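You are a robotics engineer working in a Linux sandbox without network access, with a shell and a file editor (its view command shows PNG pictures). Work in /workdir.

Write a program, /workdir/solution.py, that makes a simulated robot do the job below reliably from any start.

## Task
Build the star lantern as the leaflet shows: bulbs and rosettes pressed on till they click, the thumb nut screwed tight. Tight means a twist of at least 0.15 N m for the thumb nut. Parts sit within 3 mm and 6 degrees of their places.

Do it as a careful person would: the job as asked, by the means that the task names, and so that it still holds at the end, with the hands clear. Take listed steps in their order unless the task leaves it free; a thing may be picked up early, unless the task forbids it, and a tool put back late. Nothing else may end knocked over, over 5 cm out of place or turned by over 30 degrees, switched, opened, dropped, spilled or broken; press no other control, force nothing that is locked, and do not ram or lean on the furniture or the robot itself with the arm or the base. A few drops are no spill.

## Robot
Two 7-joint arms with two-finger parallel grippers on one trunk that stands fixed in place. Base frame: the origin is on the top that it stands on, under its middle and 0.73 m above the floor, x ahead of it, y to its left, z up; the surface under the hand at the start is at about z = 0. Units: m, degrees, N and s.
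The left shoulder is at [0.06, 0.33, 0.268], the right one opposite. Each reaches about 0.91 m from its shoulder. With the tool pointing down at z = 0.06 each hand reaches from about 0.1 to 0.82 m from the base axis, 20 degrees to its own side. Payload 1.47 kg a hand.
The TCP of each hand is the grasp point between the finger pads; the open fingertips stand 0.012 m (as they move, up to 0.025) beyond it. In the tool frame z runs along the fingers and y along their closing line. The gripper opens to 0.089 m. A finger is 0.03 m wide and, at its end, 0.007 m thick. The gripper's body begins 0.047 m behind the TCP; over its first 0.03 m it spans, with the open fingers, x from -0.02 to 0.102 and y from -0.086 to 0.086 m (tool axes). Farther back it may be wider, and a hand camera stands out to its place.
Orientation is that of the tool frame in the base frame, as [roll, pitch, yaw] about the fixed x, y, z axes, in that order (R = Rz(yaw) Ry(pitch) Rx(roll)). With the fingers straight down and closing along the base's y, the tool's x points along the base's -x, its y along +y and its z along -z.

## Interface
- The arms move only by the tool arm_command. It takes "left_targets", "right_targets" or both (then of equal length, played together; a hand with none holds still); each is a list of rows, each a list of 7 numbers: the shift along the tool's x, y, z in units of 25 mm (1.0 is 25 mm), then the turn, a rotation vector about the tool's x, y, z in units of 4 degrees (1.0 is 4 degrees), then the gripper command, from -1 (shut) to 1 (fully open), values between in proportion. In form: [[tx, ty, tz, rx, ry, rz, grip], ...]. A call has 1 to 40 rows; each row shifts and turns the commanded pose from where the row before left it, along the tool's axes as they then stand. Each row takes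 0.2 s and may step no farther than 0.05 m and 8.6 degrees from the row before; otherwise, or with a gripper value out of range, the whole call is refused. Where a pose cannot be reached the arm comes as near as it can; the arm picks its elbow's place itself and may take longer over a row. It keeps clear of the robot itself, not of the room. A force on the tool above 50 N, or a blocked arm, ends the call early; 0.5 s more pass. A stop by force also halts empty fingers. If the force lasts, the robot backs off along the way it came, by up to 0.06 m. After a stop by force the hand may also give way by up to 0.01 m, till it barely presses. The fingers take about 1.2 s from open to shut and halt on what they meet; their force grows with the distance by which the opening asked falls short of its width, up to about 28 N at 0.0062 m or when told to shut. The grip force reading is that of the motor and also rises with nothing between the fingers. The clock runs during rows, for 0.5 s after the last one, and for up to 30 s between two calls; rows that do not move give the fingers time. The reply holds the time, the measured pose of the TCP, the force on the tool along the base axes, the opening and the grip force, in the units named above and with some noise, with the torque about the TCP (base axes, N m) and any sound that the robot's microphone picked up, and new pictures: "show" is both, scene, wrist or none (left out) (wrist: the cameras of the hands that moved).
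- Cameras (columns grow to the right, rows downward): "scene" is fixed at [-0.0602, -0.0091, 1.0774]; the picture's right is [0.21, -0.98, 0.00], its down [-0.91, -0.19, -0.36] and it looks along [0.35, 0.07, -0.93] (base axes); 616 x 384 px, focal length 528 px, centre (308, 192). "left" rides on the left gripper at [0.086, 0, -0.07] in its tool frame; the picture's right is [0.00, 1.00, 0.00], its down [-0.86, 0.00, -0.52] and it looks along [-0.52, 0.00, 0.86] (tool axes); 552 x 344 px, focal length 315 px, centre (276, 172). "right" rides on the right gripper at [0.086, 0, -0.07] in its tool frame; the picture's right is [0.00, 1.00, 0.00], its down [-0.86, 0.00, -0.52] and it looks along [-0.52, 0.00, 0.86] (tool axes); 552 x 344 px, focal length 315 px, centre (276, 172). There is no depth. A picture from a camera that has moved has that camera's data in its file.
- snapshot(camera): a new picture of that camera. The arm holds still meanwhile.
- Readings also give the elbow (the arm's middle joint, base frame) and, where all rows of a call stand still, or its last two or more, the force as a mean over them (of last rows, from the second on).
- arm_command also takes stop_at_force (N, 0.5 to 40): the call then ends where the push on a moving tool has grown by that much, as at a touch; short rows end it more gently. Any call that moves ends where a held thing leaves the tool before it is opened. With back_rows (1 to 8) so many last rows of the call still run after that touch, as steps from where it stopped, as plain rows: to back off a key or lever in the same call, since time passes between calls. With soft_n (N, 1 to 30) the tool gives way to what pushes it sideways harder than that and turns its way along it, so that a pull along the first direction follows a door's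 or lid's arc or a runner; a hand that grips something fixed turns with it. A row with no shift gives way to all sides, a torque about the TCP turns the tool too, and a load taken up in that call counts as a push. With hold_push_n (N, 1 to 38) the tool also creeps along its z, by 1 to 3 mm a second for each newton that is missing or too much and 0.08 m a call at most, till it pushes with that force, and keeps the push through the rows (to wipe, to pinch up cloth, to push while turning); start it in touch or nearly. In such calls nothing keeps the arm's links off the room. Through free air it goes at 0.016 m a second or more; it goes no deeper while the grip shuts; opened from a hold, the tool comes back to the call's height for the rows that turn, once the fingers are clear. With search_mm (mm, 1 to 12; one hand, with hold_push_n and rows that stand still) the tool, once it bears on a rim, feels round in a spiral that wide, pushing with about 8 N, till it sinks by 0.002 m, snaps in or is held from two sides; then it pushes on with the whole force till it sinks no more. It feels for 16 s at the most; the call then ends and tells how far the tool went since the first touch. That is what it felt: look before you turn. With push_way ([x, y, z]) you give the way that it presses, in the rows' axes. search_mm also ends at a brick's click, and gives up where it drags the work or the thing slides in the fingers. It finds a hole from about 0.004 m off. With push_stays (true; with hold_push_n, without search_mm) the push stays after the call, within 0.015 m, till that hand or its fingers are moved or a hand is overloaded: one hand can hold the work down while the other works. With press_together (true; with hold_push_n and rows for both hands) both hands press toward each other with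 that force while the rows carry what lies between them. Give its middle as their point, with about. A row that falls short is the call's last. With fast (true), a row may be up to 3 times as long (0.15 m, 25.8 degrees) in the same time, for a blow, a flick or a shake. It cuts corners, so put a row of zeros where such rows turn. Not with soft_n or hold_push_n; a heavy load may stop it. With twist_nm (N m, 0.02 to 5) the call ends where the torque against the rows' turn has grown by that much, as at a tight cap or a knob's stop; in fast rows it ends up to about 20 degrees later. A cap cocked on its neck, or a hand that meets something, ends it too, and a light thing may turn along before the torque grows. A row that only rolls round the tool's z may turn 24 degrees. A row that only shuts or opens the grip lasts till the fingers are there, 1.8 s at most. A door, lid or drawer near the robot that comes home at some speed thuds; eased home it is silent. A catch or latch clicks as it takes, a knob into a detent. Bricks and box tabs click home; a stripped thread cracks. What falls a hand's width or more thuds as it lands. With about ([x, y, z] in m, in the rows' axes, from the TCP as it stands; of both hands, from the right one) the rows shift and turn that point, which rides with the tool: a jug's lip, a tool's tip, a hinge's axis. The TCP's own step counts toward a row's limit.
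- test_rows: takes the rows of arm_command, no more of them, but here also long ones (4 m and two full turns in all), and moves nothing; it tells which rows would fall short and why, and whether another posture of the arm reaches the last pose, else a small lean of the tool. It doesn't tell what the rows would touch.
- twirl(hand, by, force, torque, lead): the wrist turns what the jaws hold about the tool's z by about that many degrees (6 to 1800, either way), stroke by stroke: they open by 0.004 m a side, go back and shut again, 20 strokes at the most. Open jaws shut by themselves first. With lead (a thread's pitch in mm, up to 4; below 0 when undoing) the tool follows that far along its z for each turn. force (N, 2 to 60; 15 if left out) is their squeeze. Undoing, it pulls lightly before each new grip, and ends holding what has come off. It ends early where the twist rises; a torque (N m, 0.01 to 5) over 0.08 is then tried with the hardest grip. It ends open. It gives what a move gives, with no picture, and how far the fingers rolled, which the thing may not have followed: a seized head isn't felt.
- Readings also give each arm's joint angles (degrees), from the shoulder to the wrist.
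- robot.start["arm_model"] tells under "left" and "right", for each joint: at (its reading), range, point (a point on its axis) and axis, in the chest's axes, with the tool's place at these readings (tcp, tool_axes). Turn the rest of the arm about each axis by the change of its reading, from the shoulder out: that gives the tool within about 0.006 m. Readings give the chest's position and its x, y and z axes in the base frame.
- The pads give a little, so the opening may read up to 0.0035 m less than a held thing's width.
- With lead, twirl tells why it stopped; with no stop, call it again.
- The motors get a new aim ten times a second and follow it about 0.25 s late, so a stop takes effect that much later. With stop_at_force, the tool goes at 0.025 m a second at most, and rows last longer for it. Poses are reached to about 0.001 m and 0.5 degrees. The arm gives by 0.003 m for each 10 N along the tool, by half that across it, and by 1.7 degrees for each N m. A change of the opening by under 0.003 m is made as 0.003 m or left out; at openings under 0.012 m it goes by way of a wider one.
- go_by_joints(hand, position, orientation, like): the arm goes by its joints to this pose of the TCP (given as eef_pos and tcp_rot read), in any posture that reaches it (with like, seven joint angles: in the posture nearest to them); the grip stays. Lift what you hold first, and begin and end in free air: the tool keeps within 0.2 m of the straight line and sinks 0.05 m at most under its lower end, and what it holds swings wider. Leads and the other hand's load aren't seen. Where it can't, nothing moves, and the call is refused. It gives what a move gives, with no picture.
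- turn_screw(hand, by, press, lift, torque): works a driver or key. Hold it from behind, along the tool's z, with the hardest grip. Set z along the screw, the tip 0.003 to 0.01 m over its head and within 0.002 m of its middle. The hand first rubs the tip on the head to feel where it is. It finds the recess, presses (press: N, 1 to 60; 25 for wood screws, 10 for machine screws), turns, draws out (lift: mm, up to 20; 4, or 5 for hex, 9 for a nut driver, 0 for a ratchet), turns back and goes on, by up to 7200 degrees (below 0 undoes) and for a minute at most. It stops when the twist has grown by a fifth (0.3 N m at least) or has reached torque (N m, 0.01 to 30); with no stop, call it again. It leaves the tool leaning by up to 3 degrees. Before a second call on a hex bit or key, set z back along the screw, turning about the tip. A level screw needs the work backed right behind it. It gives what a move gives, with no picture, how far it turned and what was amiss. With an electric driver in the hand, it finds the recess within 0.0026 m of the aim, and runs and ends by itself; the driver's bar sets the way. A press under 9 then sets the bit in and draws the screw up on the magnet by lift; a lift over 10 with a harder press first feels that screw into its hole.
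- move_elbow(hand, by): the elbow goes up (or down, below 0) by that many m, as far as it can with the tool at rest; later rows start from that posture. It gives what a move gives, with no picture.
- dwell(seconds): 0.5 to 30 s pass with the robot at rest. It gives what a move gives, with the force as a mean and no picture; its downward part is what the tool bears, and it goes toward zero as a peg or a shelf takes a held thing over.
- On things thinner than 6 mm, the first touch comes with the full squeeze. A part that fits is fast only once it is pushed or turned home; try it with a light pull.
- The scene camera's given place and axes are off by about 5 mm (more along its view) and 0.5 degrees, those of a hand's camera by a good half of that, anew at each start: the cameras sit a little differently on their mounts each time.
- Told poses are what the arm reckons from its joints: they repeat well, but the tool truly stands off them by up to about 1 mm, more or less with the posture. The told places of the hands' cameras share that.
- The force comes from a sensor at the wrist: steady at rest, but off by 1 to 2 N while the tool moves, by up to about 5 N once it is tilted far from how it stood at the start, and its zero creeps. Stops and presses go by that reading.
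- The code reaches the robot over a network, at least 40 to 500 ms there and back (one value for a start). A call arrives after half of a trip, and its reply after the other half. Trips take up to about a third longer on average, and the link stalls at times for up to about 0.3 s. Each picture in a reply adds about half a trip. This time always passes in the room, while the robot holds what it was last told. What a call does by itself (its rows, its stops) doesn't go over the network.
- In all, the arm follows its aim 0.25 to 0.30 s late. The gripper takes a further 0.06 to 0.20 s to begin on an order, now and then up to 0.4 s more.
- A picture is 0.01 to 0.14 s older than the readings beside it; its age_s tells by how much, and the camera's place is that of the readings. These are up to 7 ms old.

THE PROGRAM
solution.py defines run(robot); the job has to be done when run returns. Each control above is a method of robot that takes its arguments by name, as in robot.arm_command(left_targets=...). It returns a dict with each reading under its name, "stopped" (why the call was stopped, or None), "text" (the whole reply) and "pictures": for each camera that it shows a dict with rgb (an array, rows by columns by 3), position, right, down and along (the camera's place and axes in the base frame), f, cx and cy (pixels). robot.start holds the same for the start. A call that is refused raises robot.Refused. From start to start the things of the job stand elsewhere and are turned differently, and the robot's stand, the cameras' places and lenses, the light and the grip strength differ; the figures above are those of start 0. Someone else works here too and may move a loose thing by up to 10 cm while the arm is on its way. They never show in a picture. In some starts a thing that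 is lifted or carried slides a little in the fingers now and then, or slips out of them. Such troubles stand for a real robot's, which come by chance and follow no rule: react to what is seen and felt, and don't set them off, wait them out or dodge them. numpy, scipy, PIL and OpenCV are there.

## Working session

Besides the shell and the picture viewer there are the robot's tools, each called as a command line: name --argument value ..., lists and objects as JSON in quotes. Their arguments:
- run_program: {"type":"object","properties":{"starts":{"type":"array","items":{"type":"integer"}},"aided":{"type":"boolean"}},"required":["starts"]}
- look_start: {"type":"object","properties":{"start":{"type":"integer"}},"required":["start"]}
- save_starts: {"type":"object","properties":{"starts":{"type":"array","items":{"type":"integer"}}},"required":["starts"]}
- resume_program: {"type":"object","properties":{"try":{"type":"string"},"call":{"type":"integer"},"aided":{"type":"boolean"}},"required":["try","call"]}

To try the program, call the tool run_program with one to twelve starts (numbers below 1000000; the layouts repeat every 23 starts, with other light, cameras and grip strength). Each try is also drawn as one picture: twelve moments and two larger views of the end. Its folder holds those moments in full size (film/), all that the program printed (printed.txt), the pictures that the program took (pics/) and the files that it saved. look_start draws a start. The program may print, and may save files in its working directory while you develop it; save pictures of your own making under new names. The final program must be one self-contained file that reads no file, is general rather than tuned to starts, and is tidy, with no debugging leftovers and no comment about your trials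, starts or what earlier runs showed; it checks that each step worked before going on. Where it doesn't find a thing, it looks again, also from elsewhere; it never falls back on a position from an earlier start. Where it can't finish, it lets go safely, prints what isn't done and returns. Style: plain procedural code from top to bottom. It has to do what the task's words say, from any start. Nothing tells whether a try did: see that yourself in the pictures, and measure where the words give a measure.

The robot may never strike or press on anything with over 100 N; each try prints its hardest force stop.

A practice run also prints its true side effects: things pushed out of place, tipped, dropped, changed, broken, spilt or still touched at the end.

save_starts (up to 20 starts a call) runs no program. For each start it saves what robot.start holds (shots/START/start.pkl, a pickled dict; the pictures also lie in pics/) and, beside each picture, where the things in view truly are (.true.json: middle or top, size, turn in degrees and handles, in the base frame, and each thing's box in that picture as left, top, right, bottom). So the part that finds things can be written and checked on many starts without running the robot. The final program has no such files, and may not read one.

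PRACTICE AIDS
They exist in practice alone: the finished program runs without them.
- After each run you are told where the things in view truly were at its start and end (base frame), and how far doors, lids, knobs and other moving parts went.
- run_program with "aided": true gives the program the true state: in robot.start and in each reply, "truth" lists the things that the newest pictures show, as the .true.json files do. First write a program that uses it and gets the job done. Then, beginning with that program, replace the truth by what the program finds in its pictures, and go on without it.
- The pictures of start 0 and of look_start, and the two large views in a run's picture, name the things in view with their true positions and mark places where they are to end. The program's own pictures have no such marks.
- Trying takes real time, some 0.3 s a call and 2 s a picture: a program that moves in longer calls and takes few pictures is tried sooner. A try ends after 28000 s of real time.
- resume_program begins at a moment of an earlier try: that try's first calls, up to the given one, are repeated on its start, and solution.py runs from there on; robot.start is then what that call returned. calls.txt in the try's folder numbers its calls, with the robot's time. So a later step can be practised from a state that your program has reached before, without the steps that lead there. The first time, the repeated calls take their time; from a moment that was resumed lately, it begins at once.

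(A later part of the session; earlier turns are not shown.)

```bash
cd /workdir && cat src/3_vision.py
```

```text
# ---------------------------------------------------------------- pictures

def camera(view):
    """The camera's corrected place and axes (rows: right, down, along)."""
    fix = ARM[view['hand']]['camera fix']
    return view['place'] + fix[:3] @ view['axes'], Rot.from_rotvec(fix[3:], degrees=True).as_matrix() @ view['axes']


def project(view, points):
    place, axes = camera(view)
    seen = (points - place) @ axes.T
    return view['f'] * seen[..., :2] / np.maximum(seen[..., 2:], 0.01) + view['centre']


def on_plane(view, pixels, height):
    place, axes = camera(view)
    flat = (pixels - view['centre']) / view['f']
    rays = flat @ axes[:2] + axes[2]
    return place + rays * (height - place[2]) / np.minimum(rays[..., 2:], -0.01)


def sample(image, pixels, smooth=cv2.INTER_LINEAR):
    """The image's values at these pixels, 0 outside it."""
    grid = np.clip(pixels, -1e4, 1e4).astype(np.float32).reshape(-1, pixels.shape[-2], 2)
    return cv2.remap(image, grid, None, smooth).reshape(pixels.shape[:-1] + image.shape[2:])


def hull(pixels):
    return cv2.convexHull(np.asarray(pixels, np.float32))[:, 0]


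def paint(mask, pixels, value):
    cv2.fillConvexPoly(mask, np.round(hull(pixels)).astype(np.int32), value)


def make_view(hand, reply):
    """A hand camera's picture with its colour classes and the mask of what the fingers leave free."""
    picture = reply['pictures'][hand]
    axes = Rot.from_matrix([picture['right'], picture['down'], picture['along']]).as_matrix()
    view = dict(hand=hand, place=np.array(picture['position']), axes=axes, f=picture['f'],
                centre=np.array([picture['cx'], picture['cy']]) - 0.5)
    rgb = cv2.GaussianBlur(picture['rgb'].astype(np.float32), (0, 0), 0.7) + 1
    coarse = rgb[::4, ::4].reshape(-1, 3)
    tints = coarse / coarse.mean(1, keepdims=True)
    spread = np.ptp(tints, axis=1)
    view['rgb'] = rgb = rgb / np.median(tints[spread <= max(0.25, spread.min())], 0)
    view['grey'] = rgb.mean(2)
    hue, saturation, value = cv2.split(cv2.cvtColor(rgb, cv2.COLOR_RGB2HSV))
    vivid = saturation * value / (value + 10)
    view['green'] = np.float32((hue > 85) & (hue < 175) & (vivid > 0.2))
    view['red'] = np.float32(((hue < 20) | (hue > 330)) & (vivid > 0.24))
    view['gold'] = np.float32((hue >= 20) & (hue < 68) & (vivid > 0.33))
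    view['blue'] = np.float32((hue > 200) & (hue < 250) & (vivid > 0.45))
    view['coloured'] = view['green'] + view['red'] + view['gold']
    view['red'] = np.maximum(view['red'], view['gold'] * cv2.dilate(view['red'], np.ones((7, 7))))  # with its gold trim

    p, R = tool_pose(hand)
    half = reply[hand + '_width'] / 2
    tip = tip_length(2 * half)
    free = np.ones(hue.shape, np.float32)
    for side in (1, -1):
        for x, thick, end in ((0.0155, 0.0075, tip), (0.0155, 0.014, tip - 0.016), (0.019, 0.04, tip - 0.046)):
            box = np.array([(a, side * b, c) for a in (-x, x) for b in (half, half + thick) for c in (-0.05, end)])
            paint(free, project(view, p + box @ R.T), 0)
    view['free'] = cv2.erode(free, np.ones((5, 5)), borderValue=0)
    view['held'] = [(ARM[hand]['load']['kind'], load_pose(hand))] if ARM[hand]['load'] else []
    return view


def find_edges(view, colour, pixels, normals, reach):
    """Where, along each normal, a thing of this colour ends. Returns the edges, which were found and which are in sight."""
    steps = np.arange(-reach - 2.5, reach + 2.6, 0.5)
    spots = pixels[:, None] + steps[:, None] * normals[:, None]
    rgb, free = sample(view['rgb'], spots, cv2.INTER_CUBIC), sample(view['free'], spots) > 0.99
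    change = np.linalg.norm(rgb[:, 5:-3] - rgb[:, 3:-5], axis=2)
    if colour == 'white':
        grey, plain = rgb.mean(2), sample(view['coloured'], spots) < 0.1
        gate = (grey[:, :-8] > 1.15 * grey[:, 8:]) & plain[:, :-8] & plain[:, 8:]
    else:
        member = sample(view[colour], spots)
        gate = member[:, :-8] - member[:, 8:] > 0.4
    before, here, after = change[:, :-2], change[:, 1:-1], change[:, 2:]
    strength = here * ((gate & free[:, :-8] & free[:, 8:])[:, 1:-1] & (here >= before) & (here >= after))
    best = np.arange(len(pixels)), strength.argmax(1)
    bend = np.minimum(before[best] - 2 * here[best] + after[best], -1e-6)
    offset = steps[best[1] + 5] + np.clip(0.25 * (before[best] - after[best]) / bend, -0.5, 0.5)
    middle = len(steps) // 2
    return pixels + offset[:, None] * normals, strength[best] > 4, free[:, middle - 5] & free[:, middle + 5]


def image_normals(view, points, along, outward):
    """Unit normals in the picture for edges that run `along`, on their `outward` side."""
    pixels = project(view, points)
    normals = (project(view, points + 1e-4 * along) - pixels)[:, ::-1] * [1, -1]
    normals /= np.linalg.norm(normals, axis=1, keepdims=True) + 1e-12
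    return normals * np.sign(np.sum((project(view, points + 1e-4 * outward) - pixels) * normals, 1, keepdims=True))


def covered(view, frame, more=()):
    """The mask of what the held part, the parts on the frame and any more (kind, pose) hide, with a margin."""
    mask = np.zeros_like(view['free'])
    for kind, pose in [*[(kind, seat_pose(kind, number, frame)) for kind, number in SCENE['filled']], *view['held'], *more]:
        for piece in pieces(kind):
            paint(mask, project(view, placed(pose, piece)), 1)
    return cv2.dilate(mask, np.ones((7, 7)))


def outline(view, kind, pose):
    """The edges that the thing makes in this view, as (colour inside, points in its own axes, normals in the picture)."""
    R = turned(*pose[3:])
    if kind == 'frame':
        points, outward = frame_outline()
        world = placed(pose, points)
        normals = image_normals(view, world, np.cross(UP, outward) @ R.T, outward @ R.T)
        wall = np.sum((project(view, world - PLATE_TOP * UP) - project(view, world)) * normals, 1)
        sharp = ((wall < 0.3) | (wall > 3.5)) & (sample(covered(view, pose), project(view, world)) == 0)
        return [('white', points[sharp], normals[sharp])]
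    body = shape(kind)
    pixels = project(view, placed(pose, body))
    order = cv2.convexHull(pixels.astype(np.float32), returnPoints=False)[:, 0]
    following = np.roll(order, -1)
    sides = pixels[following] - pixels[order]
    lengths = np.linalg.norm(sides, axis=1)
    where = np.interp((np.arange(90) + 0.5) / 90, np.r_[0, lengths.cumsum()] / lengths.sum(), np.arange(len(order) + 1))
    i, share = where.astype(int), where[:, None] % 1
    points = body[order[i]] * (1 - share) + body[following[i]] * share
    normals = (sides / lengths[:, None])[i, ::-1] * [1, -1]
    if kind == 'bulb':
        radial = toward(np.arange(0, 360, 8))
        seam = KINDS[kind]['width'] / 2 * radial + SOCKET_LENGTH * UP
        sight = (camera(view)[0] - pose[:3]) @ R
        front = radial @ sight > 0.15 * np.linalg.norm(sight)
        across = image_normals(view, placed(pose, seam), np.cross(UP, radial) @ R.T, R[:, 2])
        socket, glass = points[:, 2] < SOCKET_LENGTH - 0.0005, points[:, 2] > SOCKET_LENGTH + 0.001
        groups = [('green', points[socket], normals[socket]), ('green', seam[front], across[front]),
                  ('white', points[glass], normals[glass])]
        return [group for group in groups if len(group[1])]
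    return [(KINDS[kind]['colour'], points, normals)]


def fit(views, kind, guess, doubt, reach=10, camera_doubt=None):
    """Fits a thing's outline to the pictures' edges; `doubt` tells how unsure each number of the guessed pose is.

    With `camera_doubt` the camera's correction is fitted too. Returns the pose and the share of the outline that fits.
    """
    arm = ARM[views[0]['hand']]
    x = np.zeros(6 if camera_doubt is None else 12)

    def misses(x, matches):
        if camera_doubt is not None:
            arm['camera fix'] = x[6:] * camera_doubt
        pose = guess + x[:6] * doubt
        return np.concatenate([np.sum((project(view, placed(pose, points)) - edges) * normals, 1)
                               for view, points, edges, normals in matches])

    def costs(x, matches, scale):
        miss = misses(x, matches)
        return np.r_[np.sign(miss) * np.sqrt(np.log1p((miss / scale) ** 2)) * scale, 0.7 * x]

    for span in (reach, reach, 5, 3, 2):
        matches, in_sight, pose = [], 0, guess + x[:6] * doubt
        for view in views:
            for colour, points, normals in outline(view, kind, pose):
                edges, found, visible = find_edges(view, colour, project(view, placed(pose, points)), normals, span)
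                matches.append((view, points[found], edges[found], normals[found]))
                in_sight += np.sum(visible | found)
        x = least_squares(costs, x, args=(matches, span / 4), max_nfev=15).x
    return guess + x[:6] * doubt, np.sum(np.abs(misses(x, matches)) < 1.2) / max(in_sight, 20)


def contrast(view, points, outward, step):
    """How much brighter the picture is just inside these edge points than just outside; 0 where they are hidden."""
    inside, outside = project(view, points - step * outward), project(view, points + step * outward)
    ratio = np.log((sample(view['grey'], inside) + 1) / (sample(view['grey'], outside) + 1))
    return np.clip(ratio, -0.35, 0.35) * (sample(view['free'], inside) * sample(view['free'], outside) > 0.99)


def find_frame(views):
    """The frame's pose from the view that shows it best, or None."""
    cell = 0.002
    radius = cell * np.hypot(*np.mgrid[-64:65, -64:65])
    ring, around = np.abs(radius - 0.110) < 0.004, np.abs(radius - 0.122) < 0.004
    template = np.float32(ring / ring.sum() - around / around.sum())
    x, y = np.mgrid[0:0.8:cell, -0.55:0.55:cell]
    plane = np.stack([x, y, 0 * x + PLATE_TOP], -1)
    points, outward = frame_outline()
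    eye = toward(np.arange(-90, 91, 15))
    angles = np.arange(0, 360, 1.5)
    turns = np.array([turned(a).T for a in angles])
    best, best_score = None, 0
    for view in views:
        pixels = project(view, plane)
        seen = sample(view['free'], pixels) > 0.99
        white = np.log(sample(view['rgb'].min(2), pixels) + 1)
        raised = np.clip(cv2.morphologyEx(np.where(seen, white, 6), cv2.MORPH_TOPHAT, np.ones((13, 13))), 0, 0.3) * seen
        response = cv2.filter2D(np.float32(raised), -1, template)
        centre = plane[np.unravel_index(response.argmax(), response.shape)] - PLATE_TOP * UP
        if response.max() < 0.08:
            continue
        spokes = np.abs(contrast(view, centre + points @ turns, outward @ turns, 0.003)).mean(1)
        hanger = centre + (0.012 * eye + [0.121, 0, PLATE_TOP]) @ turns
        hanger = np.max([contrast(v, hanger, eye @ turns, 0.004).mean(1) for v in views], 0)
        guess = np.array([*centre, angles[np.argmax(spokes + 0.2 * hanger)], 0, 0])
        pose, share = fit([view], 'frame', guess, np.array([0.01, 0.01, 0.003, 3, 0, 0]), reach=5)
        if share > 0.35 and share * response.max() > best_score:
            best, best_score = pose, share * response.max()
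    return best


def find_leaflet(views):
    """The pose of the middle of the leaflet's lower edge, its x axis pointing behind it, or None."""
    half, t = LEAFLET_WIDTH / 2, np.linspace(0.03, 0.97, 16)[:, None]
    rise, across = np.array([LEAFLET_LEAN, 0, LEAFLET_HEIGHT]), np.array([0., 1, 0])
    points = np.vstack([(2 * t - 1) * half * across, half * across + t * rise / 2, -half * across + t * rise / 2])
    outward = np.repeat([-rise / np.linalg.norm(rise), across, -across], len(t), 0)
    best, score = np.r_[SCENE['frame'][:2] + [0.2, 0], 0], 0
    for spans, counts, step in (((0.15, 0.25, 24), (26, 35, 17), 0.01), ((0.012, 0.016, 3), (9, 9, 9), 0.004)):
        grid = np.meshgrid(*[np.linspace(-s, s, n) for s, n in zip(spans, counts)])
        trials = best + np.stack(grid, -1).reshape(-1, 3)
        turns = Rot.from_euler('z', -trials[:, 2:], degrees=True).as_matrix()
        edges, normals = points @ turns + (trials * [1, 1, 0])[:, None], outward @ turns
        scores = sum(contrast(view, edges, normals, step).mean(1) for view in views)
        best, score = trials[scores.argmax()], scores.max()
    return np.array([best[0], best[1], 0, best[2], 0, 0]) if score > 0.25 else None


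def open_table(view):
    """The mask of where loose parts can be seen."""
    mask = view['free'].copy()
    section = ((-0.005, 0), (LEAFLET_DEPTH, 0), (LEAFLET_LEAN, LEAFLET_HEIGHT + 0.005))
    wedge = [(x, side * (LEAFLET_WIDTH / 2 + 0.003), z) for x, z in section for side in (1, -1)]
    paint(mask, project(view, placed(SCENE['leaflet'], wedge)), 0)
    return mask * (1 - covered(view, SCENE['frame']))


def middle_of(polygon):
    m = cv2.moments(polygon)
    return np.array([m['m10'], m['m01']]) / max(m['m00'], 1e-9)


def blobs(view, colour, table):
    """The convex outlines of this colour's patches that lie wholly in sight."""
    mask = cv2.morphologyEx(view[colour], cv2.MORPH_CLOSE, np.ones((3, 3)) if view['place'][2] > 0.3 else np.ones((7, 7)))
    contours, _ = cv2.findContours(np.uint8(mask * table), cv2.RETR_EXTERNAL, cv2.CHAIN_APPROX_NONE)
    inner = cv2.erode(table, np.ones((3, 3)), borderValue=0)
    whole = [c[:, 0] for c in contours if len(c) >= 8 and inner[c[:, 0, 1], c[:, 0, 0]].mean() > 0.85]
    return [hull(np.vstack([c + d for d in ((0.3, 0), (-0.3, 0), (0, 0.3), (0, -0.3))])) for c in whole]


def match_blob(view, kind, blob):
    """The resting pose in which a part of this kind looks most like the blob, and how alike they are (0 to 1)."""
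    body, centre, area = shape(kind), middle_of(blob), cv2.contourArea(blob)
    best, best_score = None, 0
    for yaw in range(0, 360, 6 if kind == 'star point' else 360):
        pose = np.array([0., 0, 0, yaw, 0, 0])
        middle = placed(pose, body).mean(0)
        spot = on_plane(view, centre, middle[2])
        pose[:3] += spot - middle
        pose[:3] += spot - on_plane(view, middle_of(hull(project(view, placed(pose, body)))), middle[2])
        drawn = hull(project(view, placed(pose, body)))
        if not 0.3 < area / max(cv2.contourArea(drawn), 1) < 2.5:
            break
        shared = min(cv2.intersectConvexConvex(drawn, blob)[0], area, cv2.contourArea(drawn))
        score = shared / (area + cv2.contourArea(drawn) - shared)
        if score > best_score:
            best, best_score = pose, score
    return best, best_score


def match_bulb(view, pixel, table):
    """The pose in which a drawn bulb, standing or lying, looks most like the picture near this pixel, and how alike they are."""
    spot, halves = on_plane(view, pixel, 0.008), list(zip(pieces('bulb'), ((-0.7, 0.7), (0.5, 0))))
    cell = 0.0008 * view['f'] / ((spot - view['place']) @ view['axes'][2])
    grid = pixel + cell * np.stack(np.mgrid[-32:33, -32:33][::-1], -1)
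    red, green, _ = np.moveaxis(np.log(sample(view['rgb'], grid) + 3), 2, 0)
    seen = sample(table, grid) > 0.99
    if seen.mean() < 0.7:
        return None, 0
    patch = np.dstack([np.clip(1.5 * (red - np.median(red[seen])), -0.7, 0.5) * seen, np.clip(1.5 * (green - red), -0.7, 0.7) * seen])
    radius = KINDS['bulb']['width'] / 2
    best, best_score = None, 0
    for rest in [(0, 0, 0, 0)] + [(radius, yaw, 90, 0) for yaw in range(0, 360, 12)]:
        pose = np.array([0, 0, *rest], float)
        pose[:2] = (spot - placed(pose, BULB_LENGTH / 2 * UP))[:2]
        glass_nearer = (view['place'] - spot) @ turned(*pose[3:])[:, 2] > 0
        drawn = np.zeros((45, 45, 2), np.float32)
        for half, shade in halves if glass_nearer else halves[::-1]:
            paint(drawn, (project(view, placed(pose, half)) - pixel) / cell + 22, shade)
        likeness = cv2.matchTemplate(patch, cv2.GaussianBlur(drawn, (0, 0), 1 + 0.6 / cell), cv2.TM_CCOEFF_NORMED)
        _, score, _, corner = cv2.minMaxLoc(likeness)
        if score > best_score:
            pose[:3] += on_plane(view, pixel + cell * (np.array(corner) - 10), 0.008) - spot
            best, best_score = pose, score
    return best, best_score


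def find_bulbs(view, table):
    """The bulbs in a view, looked for at green patches and at pale spots of their size."""
    size = view['f'] * KINDS['bulb']['width'] / view['place'][2]
    pale = cv2.morphologyEx(np.log(view['grey']), cv2.MORPH_TOPHAT, np.ones((int(2 * size), int(2 * size)))) > 0.25
    bulbs = []
    for mask, least, convincing in ((view['green'], 0.08, 0.7), (pale, 0.15, 0.82)):
        _, _, stats, middles = cv2.connectedComponentsWithStats(np.uint8(mask * table))
        for (_, _, width, height, area), pixel in zip(stats[1:], middles[1:]):
            if area > least * size ** 2 and max(width, height) < 2.2 * size and in_range(view, pixel):
                pose, score = match_bulb(view, pixel, table)
                if score > 0.5:
                    bulbs.append(dict(kind='bulb', pose=pose, score=score, sure=score > convincing))
    bulbs.sort(key=lambda bulb: -bulb['score'] - bulb['sure'])
    return [bulb for i, bulb in enumerate(bulbs) if all(apart(bulb['pose'], better['pose']) > 0.012 for better in bulbs[:i])]


def in_range(view, pixel):
    """Whether the table at this pixel is seen steeply enough to judge."""
    return apart(on_plane(view, pixel, 0.01), view['place']) < view['place'][2] + 0.11


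def find_parts(view):
    """The kit's parts in a view, as dicts, and other coloured things, as (x, y, radius)."""
    table, parts, others = open_table(view), [], []
    for colour in ('red', 'green', 'gold', 'blue'):
        for blob in blobs(view, colour, table):
            centre = on_plane(view, middle_of(blob), 0.01)
            radius = np.linalg.norm(on_plane(view, blob, 0.01) - centre, axis=1).max()
            if radius < (0.014 if colour == 'green' else 0.009):
                continue
            paint(table, blob, 0)
            kinds = [kind for kind in KINDS if kind != 'bulb' and KINDS[kind]['colour'] == colour]
            kind, pose, score = max([(kind, *match_blob(view, kind, blob)) for kind in kinds], key=lambda m: m[2], default=(0, 0, 0))
            if in_range(view, middle_of(blob)) and score > 0.72:
                parts.append(dict(kind=kind, pose=pose, score=score, sure=True))
            elif in_range(view, middle_of(blob)) and 0.016 < radius < 0.045:
                others.append((*centre[:2], radius))
    return parts + find_bulbs(view, table), others


def draw(canvas, body, top, top_in_front):
    """Draws a part from its pieces' pixels: 1 where its coloured body shows and 2 where its top does."""
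    for pixels, label in ((body, 1), (top, 2)) if top_in_front else ((top, 2), (body, 1)):
        paint(canvas, pixels, label)
    return canvas


def shows(view, kind, pose):
    """Whether the picture has the part's colour where an upright part in this pose would be seen."""
    drawn = draw(np.zeros_like(view['free']), *[project(view, placed(pose, piece)) for piece in pieces(kind)], kind == 'bulb')
    expected = (drawn == 1) * view['free']
    return np.sum(expected * view[KINDS[kind]['colour']]) >= 0.25 * expected.sum()


def unexplained(view):
    """The mask of where no known part is seen."""
    return open_table(view) * (1 - covered(view, SCENE['frame'], [(part['kind'], part['pose']) for part in SCENE['loose']]))


def stray_patches(view, kind):
    """The middles of the patches that have this kind's colour and about its size, and belong to no known part."""
    mask = cv2.morphologyEx(view[KINDS[kind]['colour']], cv2.MORPH_CLOSE, np.ones((5, 5))) * unexplained(view)
    _, _, stats, middles = cv2.connectedComponentsWithStats(np.uint8(mask))
    depths = (on_plane(view, middles, 0.015) - view['place']) @ view['axes'][2]
    sizes = stats[:, 4] * (depths / view['f']) ** 2 / cv2.contourArea(hull(shape(kind)[:, :2]))
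    return [pixel for pixel, size in zip(middles[1:], sizes[1:]) if 0.15 < size < 2.5 and in_range(view, pixel)]


def locate_stray(views, kind, spot):
    """The point near this spot at which the lines of sight to a stray part meet, or None."""
    lines = []
    for view in views:
        near = [point for point in on_plane(view, np.reshape(stray_patches(view, kind), (-1, 2)), 0.015) if apart(point, spot) < 0.05]
        if near:
            point = min(near, key=lambda point: apart(point, spot))
            sight = point - camera(view)[0]
            lines.append((np.eye(3) - np.outer(sight, sight) / (sight @ sight), point))
    if len(lines) < 2:
        return None
    return np.linalg.lstsq(np.vstack([across for across, _ in lines]), np.hstack([across @ point for across, point in lines]), rcond=None)[0]


def match_stray(views, kind, centre):
    """The pose, however it is tumbled, in which a part near this centre explains the pictures best, and how well (up to 1)."""
    body, top = pieces(kind)
    middle, size = body.mean(0), np.ptp(shape(kind), axis=0).max()
    crops = []
    for view in views:
        pixel, cell = project(view, centre), size / 40 * view['f'] / ((centre - view['place']) @ view['axes'][2])
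        grid = pixel + cell * np.stack(np.mgrid[-40:41, -40:41][::-1], -1)
        own, gold = sample(view[KINDS[kind]['colour']], grid), sample(view['gold'], grid)
        top_reward = -own if kind == 'bulb' else 2 * gold - 1
        body_reward = 2 * own - 1 - gold * (KINDS[kind]['colour'] != 'gold')
        crops.append((view, pixel, cell, np.stack([body_reward, top_reward]) * sample(unexplained(view), grid)))
    most = sum(np.maximum(rewards.max(0), 0).sum() for *_, rewards in crops)

    def mismatch(x, turn):
        R = (Rot.from_rotvec(x[3:]) * turn).as_matrix()
        foot, reward = centre + x[:3] * size / 2 - R @ middle, 0
        for view, pixel, cell, rewards in crops:
            pixels = (project(view, foot + np.vstack([body, top]) @ R.T) - pixel) / cell + 40
            in_front = (view['place'] - foot) @ R[:, 2] > KINDS[kind]['body']
            drawn = draw(np.zeros((81, 81), np.uint8), pixels[:len(body)], pixels[len(body):], in_front)
            reward += rewards[0][drawn == 1].sum() + rewards[1][drawn == 2].sum()
        return 1 - reward / max(most, 1)

    turns = [Rot.from_euler('ZYZ', [yaw, lean, spin], degrees=True) for lean in range(0, 181, 18)
             for yaw in np.arange(0, 360, 20 / max(np.sin(np.radians(lean)), 0.01))
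             for spin in range(0, 360, 24 if kind == 'star point' else 360)]
    turns.sort(key=lambda turn: mismatch(np.zeros(6), turn))
    options = dict(initial_simplex=0.2 * np.eye(7, 6) - 0.03, maxfev=300)
    best, turn = min([(minimize(mismatch, np.zeros(6), (turn,), 'Nelder-Mead', options=options), turn) for turn in turns[:8]],
                     key=lambda found: found[0].fun)
    turn = Rot.from_rotvec(best.x[3:]) * turn
    return np.r_[centre + best.x[:3] * size / 2 - turn.apply(middle), turn.as_euler('ZYX', degrees=True)], 1 - best.fun
```

```bash
cd /workdir && cat src/2_arm.py; ls runs | tail -20
```

```text
# ---------------------------------------------------------------- the arms' kinematics

def tool_pose(hand):
    reply = LINK['reply']
    return np.array(reply[hand + '_eef_pos']), Rot.from_euler('xyz', reply[hand + '_tcp_rot'], degrees=True).as_matrix()


def load_pose(hand):
    """Where the held part is now, going by where it sat in the fingers when they took it."""
    (p, R), load = tool_pose(hand), ARM[hand]['load']
    axes = R @ load['axes']
    if axes[2, 2] > 0.99:
        return np.r_[p + R @ load['at'], Rot.from_matrix(axes).as_euler('ZYX', degrees=True)]
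    return np.r_[p + R @ load['at'], bearing(axes[:, 1]) - 90, np.degrees(np.arctan2(-axes[2, 0], axes[2, 2])), 0]


def joints(hand):
    return np.array(LINK['reply'][hand + '_joint angles'])


def wrist_angle(hand):
    """The last joint's angle, counted about the tool's z."""
    return joints(hand)[6] * np.sign(ARM[hand]['axes'][6] @ ARM[hand]['tool axes'][:, 2])


def tip_length(opening):
    """How far the fingertips stand beyond the TCP; they swing on links as the jaws move."""
    return np.sqrt(0.0547 ** 2 - (opening / 2 - 0.0094) ** 2) - 0.0297


def forward(hand, q):
    """For each row of joint angles: the TCP, the tool's axes, and each joint's point and axis."""
    arm, q = ARM[hand], np.atleast_2d(q)
    R, shift = np.tile(np.eye(3), (len(q), 1, 1)), np.zeros((len(q), 3))
    points, axes = [], []
    for j in range(7):
        points.append(R @ arm['points'][j] + shift)
        axes.append(R @ arm['axes'][j])
        R = R @ Rot.from_rotvec(np.outer(q[:, j] - arm['at'][j], arm['axes'][j]), degrees=True).as_matrix()
        shift = points[-1] - R @ arm['points'][j]
    return R @ arm['tcp'] + shift, R @ arm['tool axes'], np.stack(points, 1), np.stack(axes, 1)


def postures(hand, p, R, seed=None):
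    """Elbow-up joint angles for many tool poses at once, and which of the poses they reach."""
    arm = ARM[hand]
    low, high = arm['range'][:, 0] + 5, arm['range'][:, 1] - 5
    if seed is None:
        seed = np.tile([0., 10, 0, 115, 0, 55, 0], (len(p), 1))
        seed[:, 0] = arm['axes'][0, 2] * bearing(p - 0.2 * R[:, :, 2] - arm['points'][0])
        _, start, _, axes = forward(hand, seed)
        seed[:, 6] = axes[:, 6, 2] * wrap(bearing(R[:, :, 1]) - bearing(start[:, :, 1]))
    q = seed
    for i in range(50):
        q = np.clip(q, low, high)
        tcp, tool, points, axes = forward(hand, q)
        miss = np.hstack([p - tcp, 0.25 * Rot.from_matrix(R @ tool.transpose(0, 2, 1)).as_rotvec()])
        J = np.concatenate([np.cross(axes, tcp[:, None] - points), 0.25 * axes], 2)
        pull = np.radians(np.clip(q, low + 10, high - 10) - q * [1, 1, 1.3, 1, 1, 1, 1]) * (0.3 if i < 35 else 0)
        rest = miss - np.einsum('nji,nj->ni', J, pull)
        step = pull + (J @ np.linalg.solve(J.transpose(0, 2, 1) @ J + 2e-4 * np.eye(6), rest[..., None]))[..., 0]
        q = q + np.degrees(step / np.maximum(1, np.abs(step).max(1, keepdims=True) / 0.3))
    return np.clip(q, low, high), np.linalg.norm(miss, axis=1) < 5e-4


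def body_balls(hand, q, opening, laden=False):
    """Balls that fill the arm from the shoulder to the fingertips: their centres for each posture, and their radii."""
    tcp, tool, points, axes = forward(hand, q)
    shoulder, elbow, wrist = points[:, 1], points[:, 3], points[:, 5]
    _, out2, upper, out4, fore, out6, _ = -SIDE[hand] * axes.transpose(1, 0, 2)
    balls = [(shoulder, 0.06), (shoulder - 0.07 * UP, 0.055), (shoulder + 0.075 * out2, 0.06),
             (shoulder + 0.075 * out2 + 0.07 * upper, 0.05), (shoulder + 0.03 * out2 + 0.13 * upper, 0.06),
             (shoulder + 0.2 * upper, 0.05), (elbow, 0.058), (elbow - 0.065 * out4, 0.055),
             (wrist - 0.27 * fore - 0.06 * out4, 0.05), (wrist - 0.22 * fore - 0.02 * out4, 0.052),
             (wrist - 0.16 * fore, 0.046), (wrist - 0.1 * fore + 0.015 * out6, 0.046),
             (wrist - 0.05 * fore + 0.055 * out6, 0.035), (wrist + 0.055 * out6, 0.045), (wrist, 0.048)]
    half, tip = opening / 2, tip_length(opening)
    finger = [(0, 0.02, -0.1, 0.038), (0, 0.03, -0.068, 0.027), (0, half + 0.025, -0.06, 0.022),
              (0, half + 0.02, tip - 0.064, 0.02)]
    finger += [(x, half + 0.0065, tip - z, 0.009) for x in (-0.009, 0.009) for z in (0.04, 0.025)]
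    finger += [(x, half + 0.0035, tip - z, 0.0045) for x in (-0.0115, 0, 0.0115) for z in (0.013, 0.005)]
    hand_balls = [(0, 0, -0.25, 0.048), (0, 0, -0.19, 0.045), (0, 0, -0.135, 0.042), (0.06, 0, -0.1, 0.018), (*CAMERA_AT, 0.026)]
    hand_balls += [(x, side * y, z, r) for x, y, z, r in finger for side in (1, -1)]
    hand_balls += [(x, 0, 0.035, 0.02) for x in (-0.04, 0, 0.04) if laden]
    balls += [(tcp + tool @ ball[:3], ball[3]) for ball in hand_balls]
    return np.stack([centre for centre, _ in balls], 1), np.array([radius for _, radius in balls])


def posts_of(kind, pose):
    """Upright cylinders (x, y, radius, top) that cover a part."""
    if kind == 'star point':
        body = [(x, 0.0205 - 0.36 * x, KINDS[kind]['body']) for x in (-0.014, 0.002, 0.016, 0.028, 0.038, 0.046, 0.052)]
        fin = [(x, 0.006, KINDS[kind]['top']) for x in (-0.007, 0, 0.007)]
        return [(*placed(pose, [x, 0, 0])[:2], radius, pose[2] + top) for x, radius, top in body + fin]
    body = placed(pose, shape(kind))
    centre = (body.max(0) + body.min(0))[:2] / 2
    return [(*centre, np.linalg.norm(body[:, :2] - centre, axis=1).max(), body[:, 2].max())]


def posts(ignore=None):
    """Upright cylinders for everything known to stand on the table."""
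    found = [(0, 0, 0.05, 0.11), (-0.07, 0, 0.045, 0.11)]
    for arm in ARM.values():
        found += [(*arm['points'][0, :2], 0.064, 0.012), (*arm['points'][0, :2], 0.055, 0.22)]
    if SCENE['frame'] is not None:
        found.append((*SCENE['frame'][:2], 0.005, STUD_TOP))
    for part in SCENE['loose']:
        found += posts_of(part['kind'], part['pose']) if part is not ignore else []
    for kind, number in SCENE['filled']:
        found += posts_of(kind, seat_pose(kind, number)) if (kind, number) != ignore else []
    return np.array(found + [(*thing, 0.035) for thing in SCENE['others']])


def room_to_robot(hand, balls, other_posture):
    """For each posture, the room between the arm and its own shoulder, the other arm and the camera mast."""
    centres, radii = balls
    own = np.linalg.norm(centres[:, 12:, None] - centres[:, None, :6], axis=3) - radii[:6] - radii[12:, None] - 0.005
    fixed, sizes = body_balls(OTHER[hand], other_posture, ARM[OTHER[hand]]['opening'])
    mast = np.linspace([0, 0, 0.1], [-0.17, 0, 0.8], 15)
    fixed, sizes = np.vstack([fixed[0], mast]), np.r_[sizes + 0.01, [0.035] * 14, 0.15]
    rest = np.linalg.norm(centres[:, :, None] - fixed, axis=3) - sizes - radii[:, None]
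    return np.minimum(own.min((1, 2)), rest.min((1, 2)))


def room_to_bases(hand, q):
    """For each posture, the room between the hand and the arms' bases. The robot reckons it with the jaws wide open."""
    centres, radii = body_balls(hand, q, FULL_OPENING)
    bases = np.array([arm['points'][0, :2] for arm in ARM.values()])
    aside = np.linalg.norm(centres[:, 15:, None, :2] - bases, axis=3).min(2) - 0.053
    return (np.hypot(np.maximum(aside, 0), np.maximum(centres[:, 15:, 2] - 0.2, 0)) - radii[15:]).min(1)


def room_to_things(balls, ignore=None):
    """For each posture, the room between the arm and the table, the things on it and the wall."""
    centres, radii = balls[0][:, 6:], balls[1][6:]
    gaps = [centres[..., 2] + np.where(radii > 0.01, -0.008, 1)]
    standing = posts(ignore)
    aside = np.linalg.norm(centres[:, :, None, :2] - standing[:, :2], axis=3) - standing[:, 2]
    gaps.append(np.hypot(np.maximum(aside, 0), np.maximum(centres[..., 2:] - standing[:, 3], 0)).min(2))
    if SCENE['leaflet'] is not None:
        axes = turned(SCENE['leaflet'][3])
        behind, across, height = np.moveaxis((centres - SCENE['leaflet'][:3]) @ axes, 2, 0)
        slope = np.arctan2(LEAFLET_HEIGHT, LEAFLET_LEAN)
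        before = np.maximum(height * np.cos(slope) - behind * np.sin(slope), height - LEAFLET_HEIGHT)
        gaps.append(np.hypot(np.maximum(before, 0), np.maximum(np.abs(across) - LEAFLET_WIDTH / 2, 0)) - 0.004)
        gaps.append(LEAFLET_LEAN + 0.01 - behind)
        # Beyond the outermost parts the table belongs to other work, which may stand tall.
        spread = ([part['pose'][:2] for part in SCENE['loose']] + SCENE['table'] - SCENE['leaflet'][:2]) @ axes[:2, 1]
        gaps.append(np.maximum(np.minimum(across - min(spread), max(spread) - across) + 0.11, height - 0.29))
        ring = np.linalg.norm(centres[..., :2] - SCENE['frame'][:2], axis=2) - FRAME_RADIUS
        gaps.append(np.hypot(np.maximum(ring, 0), np.maximum(height - 0.02, 0)) + (radii < 0.01))
    return (np.min(gaps, 0) - radii).min(1)


# ---------------------------------------------------------------- moving

def send(hand, rows, **options):
    """Plays rows of (shift, turn) in the tool's axes, with the hand's present opening."""
    grip = float(np.clip(2 * ARM[hand]['opening'] / FULL_OPENING - 1, -1, 1))
    rows = [(np.asarray(row) / [0.025, 0.025, 0.025, 4, 4, 4]).tolist() + [grip] for row in rows]
    return received(hand, LINK['robot'].arm_command(**{hand + '_targets': rows}, **options))


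def received(hand, reply):
    LINK['reply'] = reply
    LINK['clicks'] += any(line.startswith('heard') and ('snap' in line or 'click' in line) for line in reply['text'].split('\n'))
    if reply['stopped'] or np.linalg.norm(tool_pose(hand)[0] - ARM[hand]['aim'][0]) > 0.004 + 0.001 * np.linalg.norm(felt(hand)):
        ARM[hand]['aim'] = tool_pose(hand)
    return reply


def glide(hand, p, R=None, step=0.03, **options):
    """Moves the tool along a straight line. True if it arrives."""
    start, axes = ARM[hand]['aim']
    R = axes if R is None else R
    turn = Rot.from_matrix(axes.T @ R).as_rotvec(degrees=True)
    count = min(int(max(np.linalg.norm(p - start) / step, np.linalg.norm(turn) / 5)) + 1, 40)
    rows = [np.r_[(p - start) @ axes @ Rot.from_rotvec(turn * i / count, degrees=True).as_matrix(), turn] / count
            for i in range(count)]
    ARM[hand]['aim'] = p, R
    reply = send(hand, rows, **options)
    return not reply['stopped'] and np.linalg.norm(tool_pose(hand)[0] - p) < 0.004


def roll(hand, angle, step, lead=0, **options):
    """Turns the tool about its own axis, advancing by `lead` for each full turn."""
    p, R = ARM[hand]['aim']
    count = int(abs(angle) / step) + 1
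    ARM[hand]['aim'] = p + R[:, 2] * lead * angle / 360, R @ turned(angle)
    return send(hand, [np.array([0, 0, lead / 360, 0, 0, 1]) * angle / count] * count, **options)


def rise(hand, height=TRAVEL_HEIGHT):
    p = ARM[hand]['aim'][0]
    return p[2] > height - 0.002 or glide(hand, np.r_[p[:2], height], step=0.015)


def felt(hand):
    return np.array(LINK['reply'][hand + '_contact_force'])


def give(hand):
    """How the tool yields to each newton that it bears down with: outward as well as upward."""
    return 0.00042 * (UP + 0.45 * toward(bearing(ARM[hand]['aim'][0] - ARM[hand]['points'][0])))


def push(hand, force, step=0.003):
    """One move towards bearing down with this force and with none sideways."""
    now = felt(hand)
    glide(hand, ARM[hand]['aim'][0] + (now[2] - force) * give(hand) + 0.00022 * now * [1, 1, 0], step=step)


def ease_off(hand):
    """Takes all load off the tool."""
    for _ in range(8):
        if abs(felt(hand)[2]) > 2.5 or np.linalg.norm(felt(hand)) > 5:
            push(hand, -np.sign(felt(hand)[2]))
    ARM[hand]['aim'] = tool_pose(hand)


def set_opening(hand, opening):
    """Moves the jaws and returns the width at which they end."""
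    if opening != ARM[hand]['opening']:
        ARM[hand]['opening'] = opening
        send(hand, np.zeros((1, 6)))
    return LINK['reply'][hand + '_width']


def swing(hand, q):
    """Goes to a posture by the joints, in free air, and backs off if it is stopped. True if it arrives."""
    (p,), (R,), _, _ = forward(hand, q)
    before = joints(hand)
    orientation = Rot.from_matrix(R).as_euler('xyz', degrees=True)
    try:
        reply = LINK['robot'].go_by_joints(hand=hand, position=p.tolist(), orientation=orientation.tolist(), like=q.tolist())
    except LINK['robot'].Refused:
        return False
    ARM[hand]['aim'] = p, R
    if received(hand, reply)['stopped']:
        back = before - joints(hand)
        (p,), (R,), _, _ = forward(hand, joints(hand) + back * 6 / max(np.abs(back).max(), 6))
        glide(hand, p, R, step=0.01)
    return not reply['stopped'] and np.linalg.norm(tool_pose(hand)[0] - p) < 0.01


def travel(hand, q):
    """Goes to a posture on a clear way, over raised postures if need be. True if it arrives."""
    now = joints(hand)
    if np.abs(q - now).max() < 10 and np.ptp(forward(hand, [now, q])[0], axis=0).max() < 0.003:
        return True
    first, last = (np.array([end[0], -20, 0, 112, 0, 88, end[6]]) for end in (now, q))
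    arches = [[(now + q) / 2 * (1 - lift) + (first + last) / 2 * lift, q] for lift in (0.25, 0.5, 1)]
    for route in ([q], *arches, [last, q], [first, q], [first, last, q]):
        way = np.vstack([np.linspace(a, b, 20) for a, b in zip([now] + route, route)])
        balls = body_balls(hand, way, LINK['reply'][hand + '_width'], ARM[hand]['load'] is not None)
        room = np.minimum(room_to_things(balls), room_to_robot(hand, balls, joints(OTHER[hand])))
        height = forward(hand, way)[0][:, 2]
        if height.min() > min(TRAVEL_HEIGHT - 0.01, *height[[0, -1]]) - 0.005 and room.min() > min(0.012, *room[[0, -1]]) - 0.002:
            return all(swing(hand, posture) for posture in route)
    return False


def parking_posture(hand, outward):
    """The arm folded high over its base and turned `outward` from straight ahead."""
    return np.array([ARM[hand]['axes'][0, 2] * SIDE[hand] * outward, -38, 0, 120, 0, 98, 0])


def ranked(plans, ignore=None):
    """The plans that the arms can follow with room to spare, best first.

    A plan has a hand, an opening, a cost, and tool poses that are joined by straight lines.
    """
    usable = []
    for hand, opening in sorted({(plan['hand'], plan['opening']) for plan in plans}):
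        mine = [plan for plan in plans if (plan['hand'], plan['opening']) == (hand, opening)]
        path, reached = [], True
        for stage in zip(*[plan['poses'] for plan in mine]):
            q, ok = postures(hand, np.array([p for p, _ in stage]), np.array([R for _, R in stage]), path[-1] if path else None)
            path.append(q)
            reached &= ok & (np.abs(q - path[0]).max(1) < 60)
        path = np.array(path)
        to_limit = np.minimum(path - ARM[hand]['range'][:, 0], ARM[hand]['range'][:, 1] - path).min((0, 2))
        strain = np.maximum(0, 1 - to_limit / 25) + np.maximum(0, 1 - path[..., 5].min(0) / 20)
        strain += np.abs(path[..., 2]).max(0) / 40 + np.abs(path[0] - joints(hand)).max(1) / 600
        balls = body_balls(hand, path.reshape(-1, 7), opening)
        parkings = [parking_posture(OTHER[hand], outward) for outward in (55, 20, 130)]
        to_bases = room_to_bases(hand, path.reshape(-1, 7))
        strain += 5 * np.maximum(0, 1 - to_bases.reshape(len(path), -1).min(0) / 0.045)
        rooms = [np.minimum(room_to_things(balls, ignore), to_bases)]
        rooms += [room_to_robot(hand, balls, parked) for parked in parkings]
        rooms = np.reshape(rooms, (len(rooms), len(path), -1)).min(1)
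        crowding = np.where(rooms > 0, 1.5 * np.maximum(0, 1 - rooms / 0.02) + np.maximum(0, 1 - rooms / 0.004), np.inf)
        bother = crowding[1:] + [[0.1 * i + 0.2 * (np.abs(parked - joints(OTHER[hand])).max() > 5)] for i, parked in enumerate(parkings)]
        cost = strain + crowding[0] + bother.min(0)
        usable += [dict(mine[i], q=path[0, i], parked=parkings[bother[:, i].argmin()], cost=mine[i]['cost'] + cost[i])
                   for i in np.flatnonzero(reached & np.isfinite(cost))]
    return sorted(usable, key=lambda plan: plan['cost'])


def in_reach(hand, poses):
    """Asks the robot whether straight lines through these poses can be followed."""
    rows, grip = [], 2 * ARM[hand]['opening'] / FULL_OPENING - 1
    for (start, axes), (p, R) in zip([ARM[hand]['aim']] + poses, poses):
        turn = Rot.from_matrix(axes.T @ R).as_rotvec(degrees=True)
        rows.append(np.r_[(p - start) @ axes / 0.025, turn / 4, grip].tolist())
    return 'fall short' not in LINK['robot'].test_rows(**{hand + '_targets': rows})['text']


def begin(plans, ignore=None):
    """Parks the idle arm and takes the other to the first pose of the best plan that works. Returns that plan or None."""
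    tried = []
    for plan in ranked(plans, ignore):
        hand = plan['hand']
        if len(tried) > 15 or any(hand == old['hand'] and np.abs(plan['q'] - old['q']).max() < 12 for old in tried):
            continue
        tried.append(plan)
        if ARM[hand]['load'] is None:
            set_opening(hand, plan['opening'])
        parked = travel(OTHER[hand], plan['parked']) or (travel(hand, parking_posture(hand, 0)) and travel(OTHER[hand], plan['parked']))
        if parked and travel(hand, plan['q']) and in_reach(hand, plan['poses']):
            return plan
    return None

022_start13
022_start14
022_start15
022_start16
022_start17
022_start6
022_start7
022_start8
023_start1
023_start12
023_start15
023_start16
023_start17
023_start18
023_start19
023_start20
023_start21
023_start22
023_start6
023_start7
```

```bash
cd /workdir && for s in 7 12 15 16 18 19 21 22 1; do echo "== $s"; grep -E "shows|INSPECT|SEARCH|STRAY|end rescue" runs/023_start$s/log.txt | cut -c1-150 | head -30; done | head -190
```

```text
== 7
 119  231.7    shows bulb 28 False 0.13 105
 119  231.7 SEARCH bulb [ 0.3 -0.   0. ]
 164  313.2   STRAY bulb [39, 40, 41, 42] [347.4 -43.2   3.5] [ 346.9  -45.9    2.9 -112.7   20.2   -8.3] lean 22 score -1.53
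 164  313.2   end rescue False
 175  330.4   end rescue False
 214  399.4   end rescue False
 305  571.4    shows bulb 82 False 0.23 110
 305  571.4 SEARCH bulb [ 0.3 -0.1  0. ]
 350  647.6   STRAY bulb [93, 94, 95, 96] [347.5 -43.    2.9] [349.5 -15.7 -23.6  84.8 -28.5   2. ] lean 29 score 0.00
 350  647.6   end rescue False
 362  671.5   end rescue False
 400  737.6   end rescue False
 492  907.0    shows bulb 136 True 0.26 109
 574 1060.7    shows bulb 150 True 0.37 106
 684 1282.9    shows bulb 167 True 0.35 104
 693 1297.1 SEARCH bulb None
 733 1366.3   STRAY bulb [177, 178, 179, 180] [346.1 -44.2   2.3] [336.6 -20.4 -27.3 112.7 -29.8  -7.1] lean 31 score -0.04
 733 1366.3   end rescue False
 744 1383.4   end rescue False
 783 1451.3   end rescue False
 821 1514.9   STRAY bulb [205, 206, 207, 208] [ 301.4 -123.6    3.7] [ 301.6 -123.5   12.5  -84.6    3.1   -1. ] lean 3 score 0.19
 821 1514.9   end rescue False
== 12
 101  188.1    shows bulb 26 True 0.26 116
 150  279.7    shows bulb 35 True 0.51 112
 217  402.2    shows bulb 46 True 0.29 107
 268  498.2    shows bulb 55 False 0.20 110
 268  498.2 SEARCH bulb [0.4 0.1 0. ]
 456  839.6    shows bulb 102 False 0.12 114
 456  839.6 SEARCH bulb [0.3 0.  0. ]
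 579 1048.0   end rescue False
== 15
 100  146.2    shows bulb 26 True 0.34 105
 148  216.0    shows bulb 35 False 0.18 104
 148  216.0 SEARCH bulb [0.4 0.  0. ]
 194  277.3   end rescue False
 233  328.7   end rescue False
 233  328.7   end rescue False
 297  412.2   end rescue False
 354  501.3    shows bulb 91 True 0.36 102
 405  575.4    shows bulb 100 True 0.32 114
 456  648.1    shows bulb 109 False 0.06 113
 456  648.1 SEARCH bulb [0.4 0.1 0. ]
 504  713.6   end rescue False
 543  765.9   end rescue False
 559  793.3   end rescue False
 559  793.3   end rescue False
 623  872.7   end rescue False
== 16
 104  149.1    shows bulb 26 False 0.24 116
 104  149.1 SEARCH bulb [0.4 0.1 0. ]
 151  211.8   STRAY bulb [37, 38, 39, 40] [386.2  70.1   4.5] [339.3  89.3 -12.8  82.2  20.8  34.4] lean 40 score 0.00
 151  211.8   end rescue False
 243  336.5   end rescue False
 284  400.7    shows bulb 76 True 0.32 111
 381  553.5    shows bulb 92 False 0.22 113
 381  553.5 SEARCH bulb [ 0.3 -0.   0. ]
 506  709.5   STRAY bulb [127, 128, 129, 130] [387.2  70.4   2.7] [388.1  71.9   5.7 -39.   11.4 -11.3] lean 16 score -1.89
 506  709.5   end rescue False
 519  729.1   end rescue False
 571  814.1    shows bulb 144 True 0.32 112
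 716 1038.3    shows bulb 167 True 0.32 104
 726 1049.2 SEARCH bulb None
 791 1127.0   end rescue False
 829 1173.7   STRAY bulb [197, 198, 199, 200] [339.8  -8.5   4.2] [379.6  -5.4 -55.4  38.1 -24.2 -15.5] lean 29 score 0.00
 829 1173.7   end rescue False
 869 1227.3   end rescue False
== 18
 103  157.0    shows bulb 27 True 0.34 119
 168  263.2    shows bulb 38 True 0.31 114
 220  342.9    shows bulb 47 True 0.32 117
 313  485.9    shows bulb 62 True 0.42 106
 383  595.5    shows bulb 74 True 0.26 109
 395  609.2 INSPECT bulb
 399  612.9    shows bulb 76 True 0.42 103
 399  612.9    shows bulb 76 True 0.48 113
 399  612.9    shows bulb 76 True 0.38 102
 399  612.9    shows bulb 76 False 0.11 84
 399  612.9    shows bulb 76 True 0.41 106
 399  612.9 SEARCH bulb [ 0.3 -0.1  0. ]
 444  669.6   end rescue False
== 19
  99  138.8    shows bulb 26 True 0.29 105
 150  212.0    shows bulb 35 False 0.06 100
 150  212.0 SEARCH bulb [ 0.4 -0.1  0. ]
 229  323.1    shows bulb 55 True 0.34 107
 281  398.7    shows bulb 64 False 0.10 107
 281  398.7 SEARCH bulb [ 0.3 -0.   0. ]
 327  454.6   STRAY bulb [75, 76, 77, 78] [298.7 -47.2   3.8] [299.4 -39.2  -5.1  59.3  14.6  -8.8] lean 17 score -1.35
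 327  454.6   end rescue False
 352  481.5   end rescue False
 391  532.0   STRAY bulb [95, 96, 97, 98] [350.6 -70.3   4.1] [352.6 -42.2 -22.2  42.5 -20.7  19.9] lean 28 score 0.00
 391  532.0   end rescue False
 458  627.9    shows bulb 114 True 0.26 113
 467  638.1 SEARCH bulb None
 525  714.0 SEARCH bulb None
 583  787.8 SEARCH bulb [ 0.3 -0.1  0. ]
 647  870.8 SEARCH bulb [ 0.3 -0.1  0. ]
 711  953.9 SEARCH bulb [ 0.3 -0.1  0. ]
 774 1037.0 SEARCH bulb [ 0.3 -0.1  0. ]
== 21
 101  142.2    shows bulb 26 True 0.39 109
 209  298.8    shows bulb 45 True 0.30 116
 303  438.0    shows bulb 62 True 0.31 118
 374  551.5    shows bulb 73 True 0.33 110
 384  562.4 INSPECT bulb
 388  565.5    shows bulb 75 True 0.52 111
 388  565.5    shows bulb 75 True 0.55 103
 388  565.5    shows bulb 75 True 0.47 110
 388  565.5    shows bulb 75 True 0.34 101
 388  565.5    shows bulb 75 False 0.14 85
 388  565.5 SEARCH bulb [ 0.4 -0.   0. ]
 434  622.4   STRAY bulb [86, 87, 88, 89] [394.6 -17.8   3.7] [396.6 -14.7   1.6  47.1  15.3 -11. ] lean 19 score -1.98
 434  622.4   end rescue False
 459  650.7   end rescue False
== 22
 116  199.4    shows bulb 28 True 0.25 116
 181  313.0    shows bulb 39 True 0.29 119
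 297  512.6    shows bulb 58 False 0.22 105
 297  512.6 SEARCH bulb [0.4 0.  0. ]
 320  554.2   STRAY bulb [61, 62, 63, 64] [199.  196.5   8.5] [195.6 197.2   5.4  76.   63.8  82.3] lean 87 score 0.88
 336  590.0   end rescue True
 375  657.1    shows bulb 72 False 0.20 110
 375  657.1 SEARCH bulb [0.4 0.1 0. ]
== 1
  99  164.8    shows bulb 26 True 0.43 111
 176  300.6    shows bulb 39 True 0.25 110
 244  413.8    shows bulb 50 True 0.32 111
 312  521.8    shows bulb 61 True 0.30 109
 353  577.0    shows bulb 70 True 0.37 112
 363  589.5 INSPECT bulb
 367  593.5    shows bulb 72 True 0.49 110
 367  593.5    shows bulb 72 True 0.32 84
 367  593.5    shows bulb 72 True 0.58 106
 367  593.5    shows bulb 72 True 0.64 102
 367  593.5    shows bulb 72 True 0.58 109
 388  625.6    shows star point 78 True 0.92 7366
 425  683.3    shows star point 86 True 0.93 7006
 446  714.0    shows star point 92 True 0.93 7445
 469  751.5    shows star point 98 True 0.92 7034
 492  791.7    shows star point 104 True 0.91 7014
 492  791.7 INSPECT star point
 496  795.8    shows star point 105 True 0.93 5561
 496  795.8    shows star point 105 True 0.93 4638
 496  795.8    shows star point 105 True 0.94 5403
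 496  795.8    shows star point 105 True 0.94 6098
 496  795.8    shows star point 105 True 0.94 5762
 662 1061.5 INSPECT rosette
 666 1065.8    shows rosette 132 True 0.75 612
 666 1065.8    shows rosette 132 True 0.80 2358
 666 1065.8    shows rosette 132 True 0.81 1781
 666 1065.8    shows rosette 132 True 0.82 1942
 666 1065.8    shows rosette 132 True 0.80 2378
 703 1128.7    shows centre disc 140 True 0.94 6573
 703 1128.7 INSPECT centre disc
```

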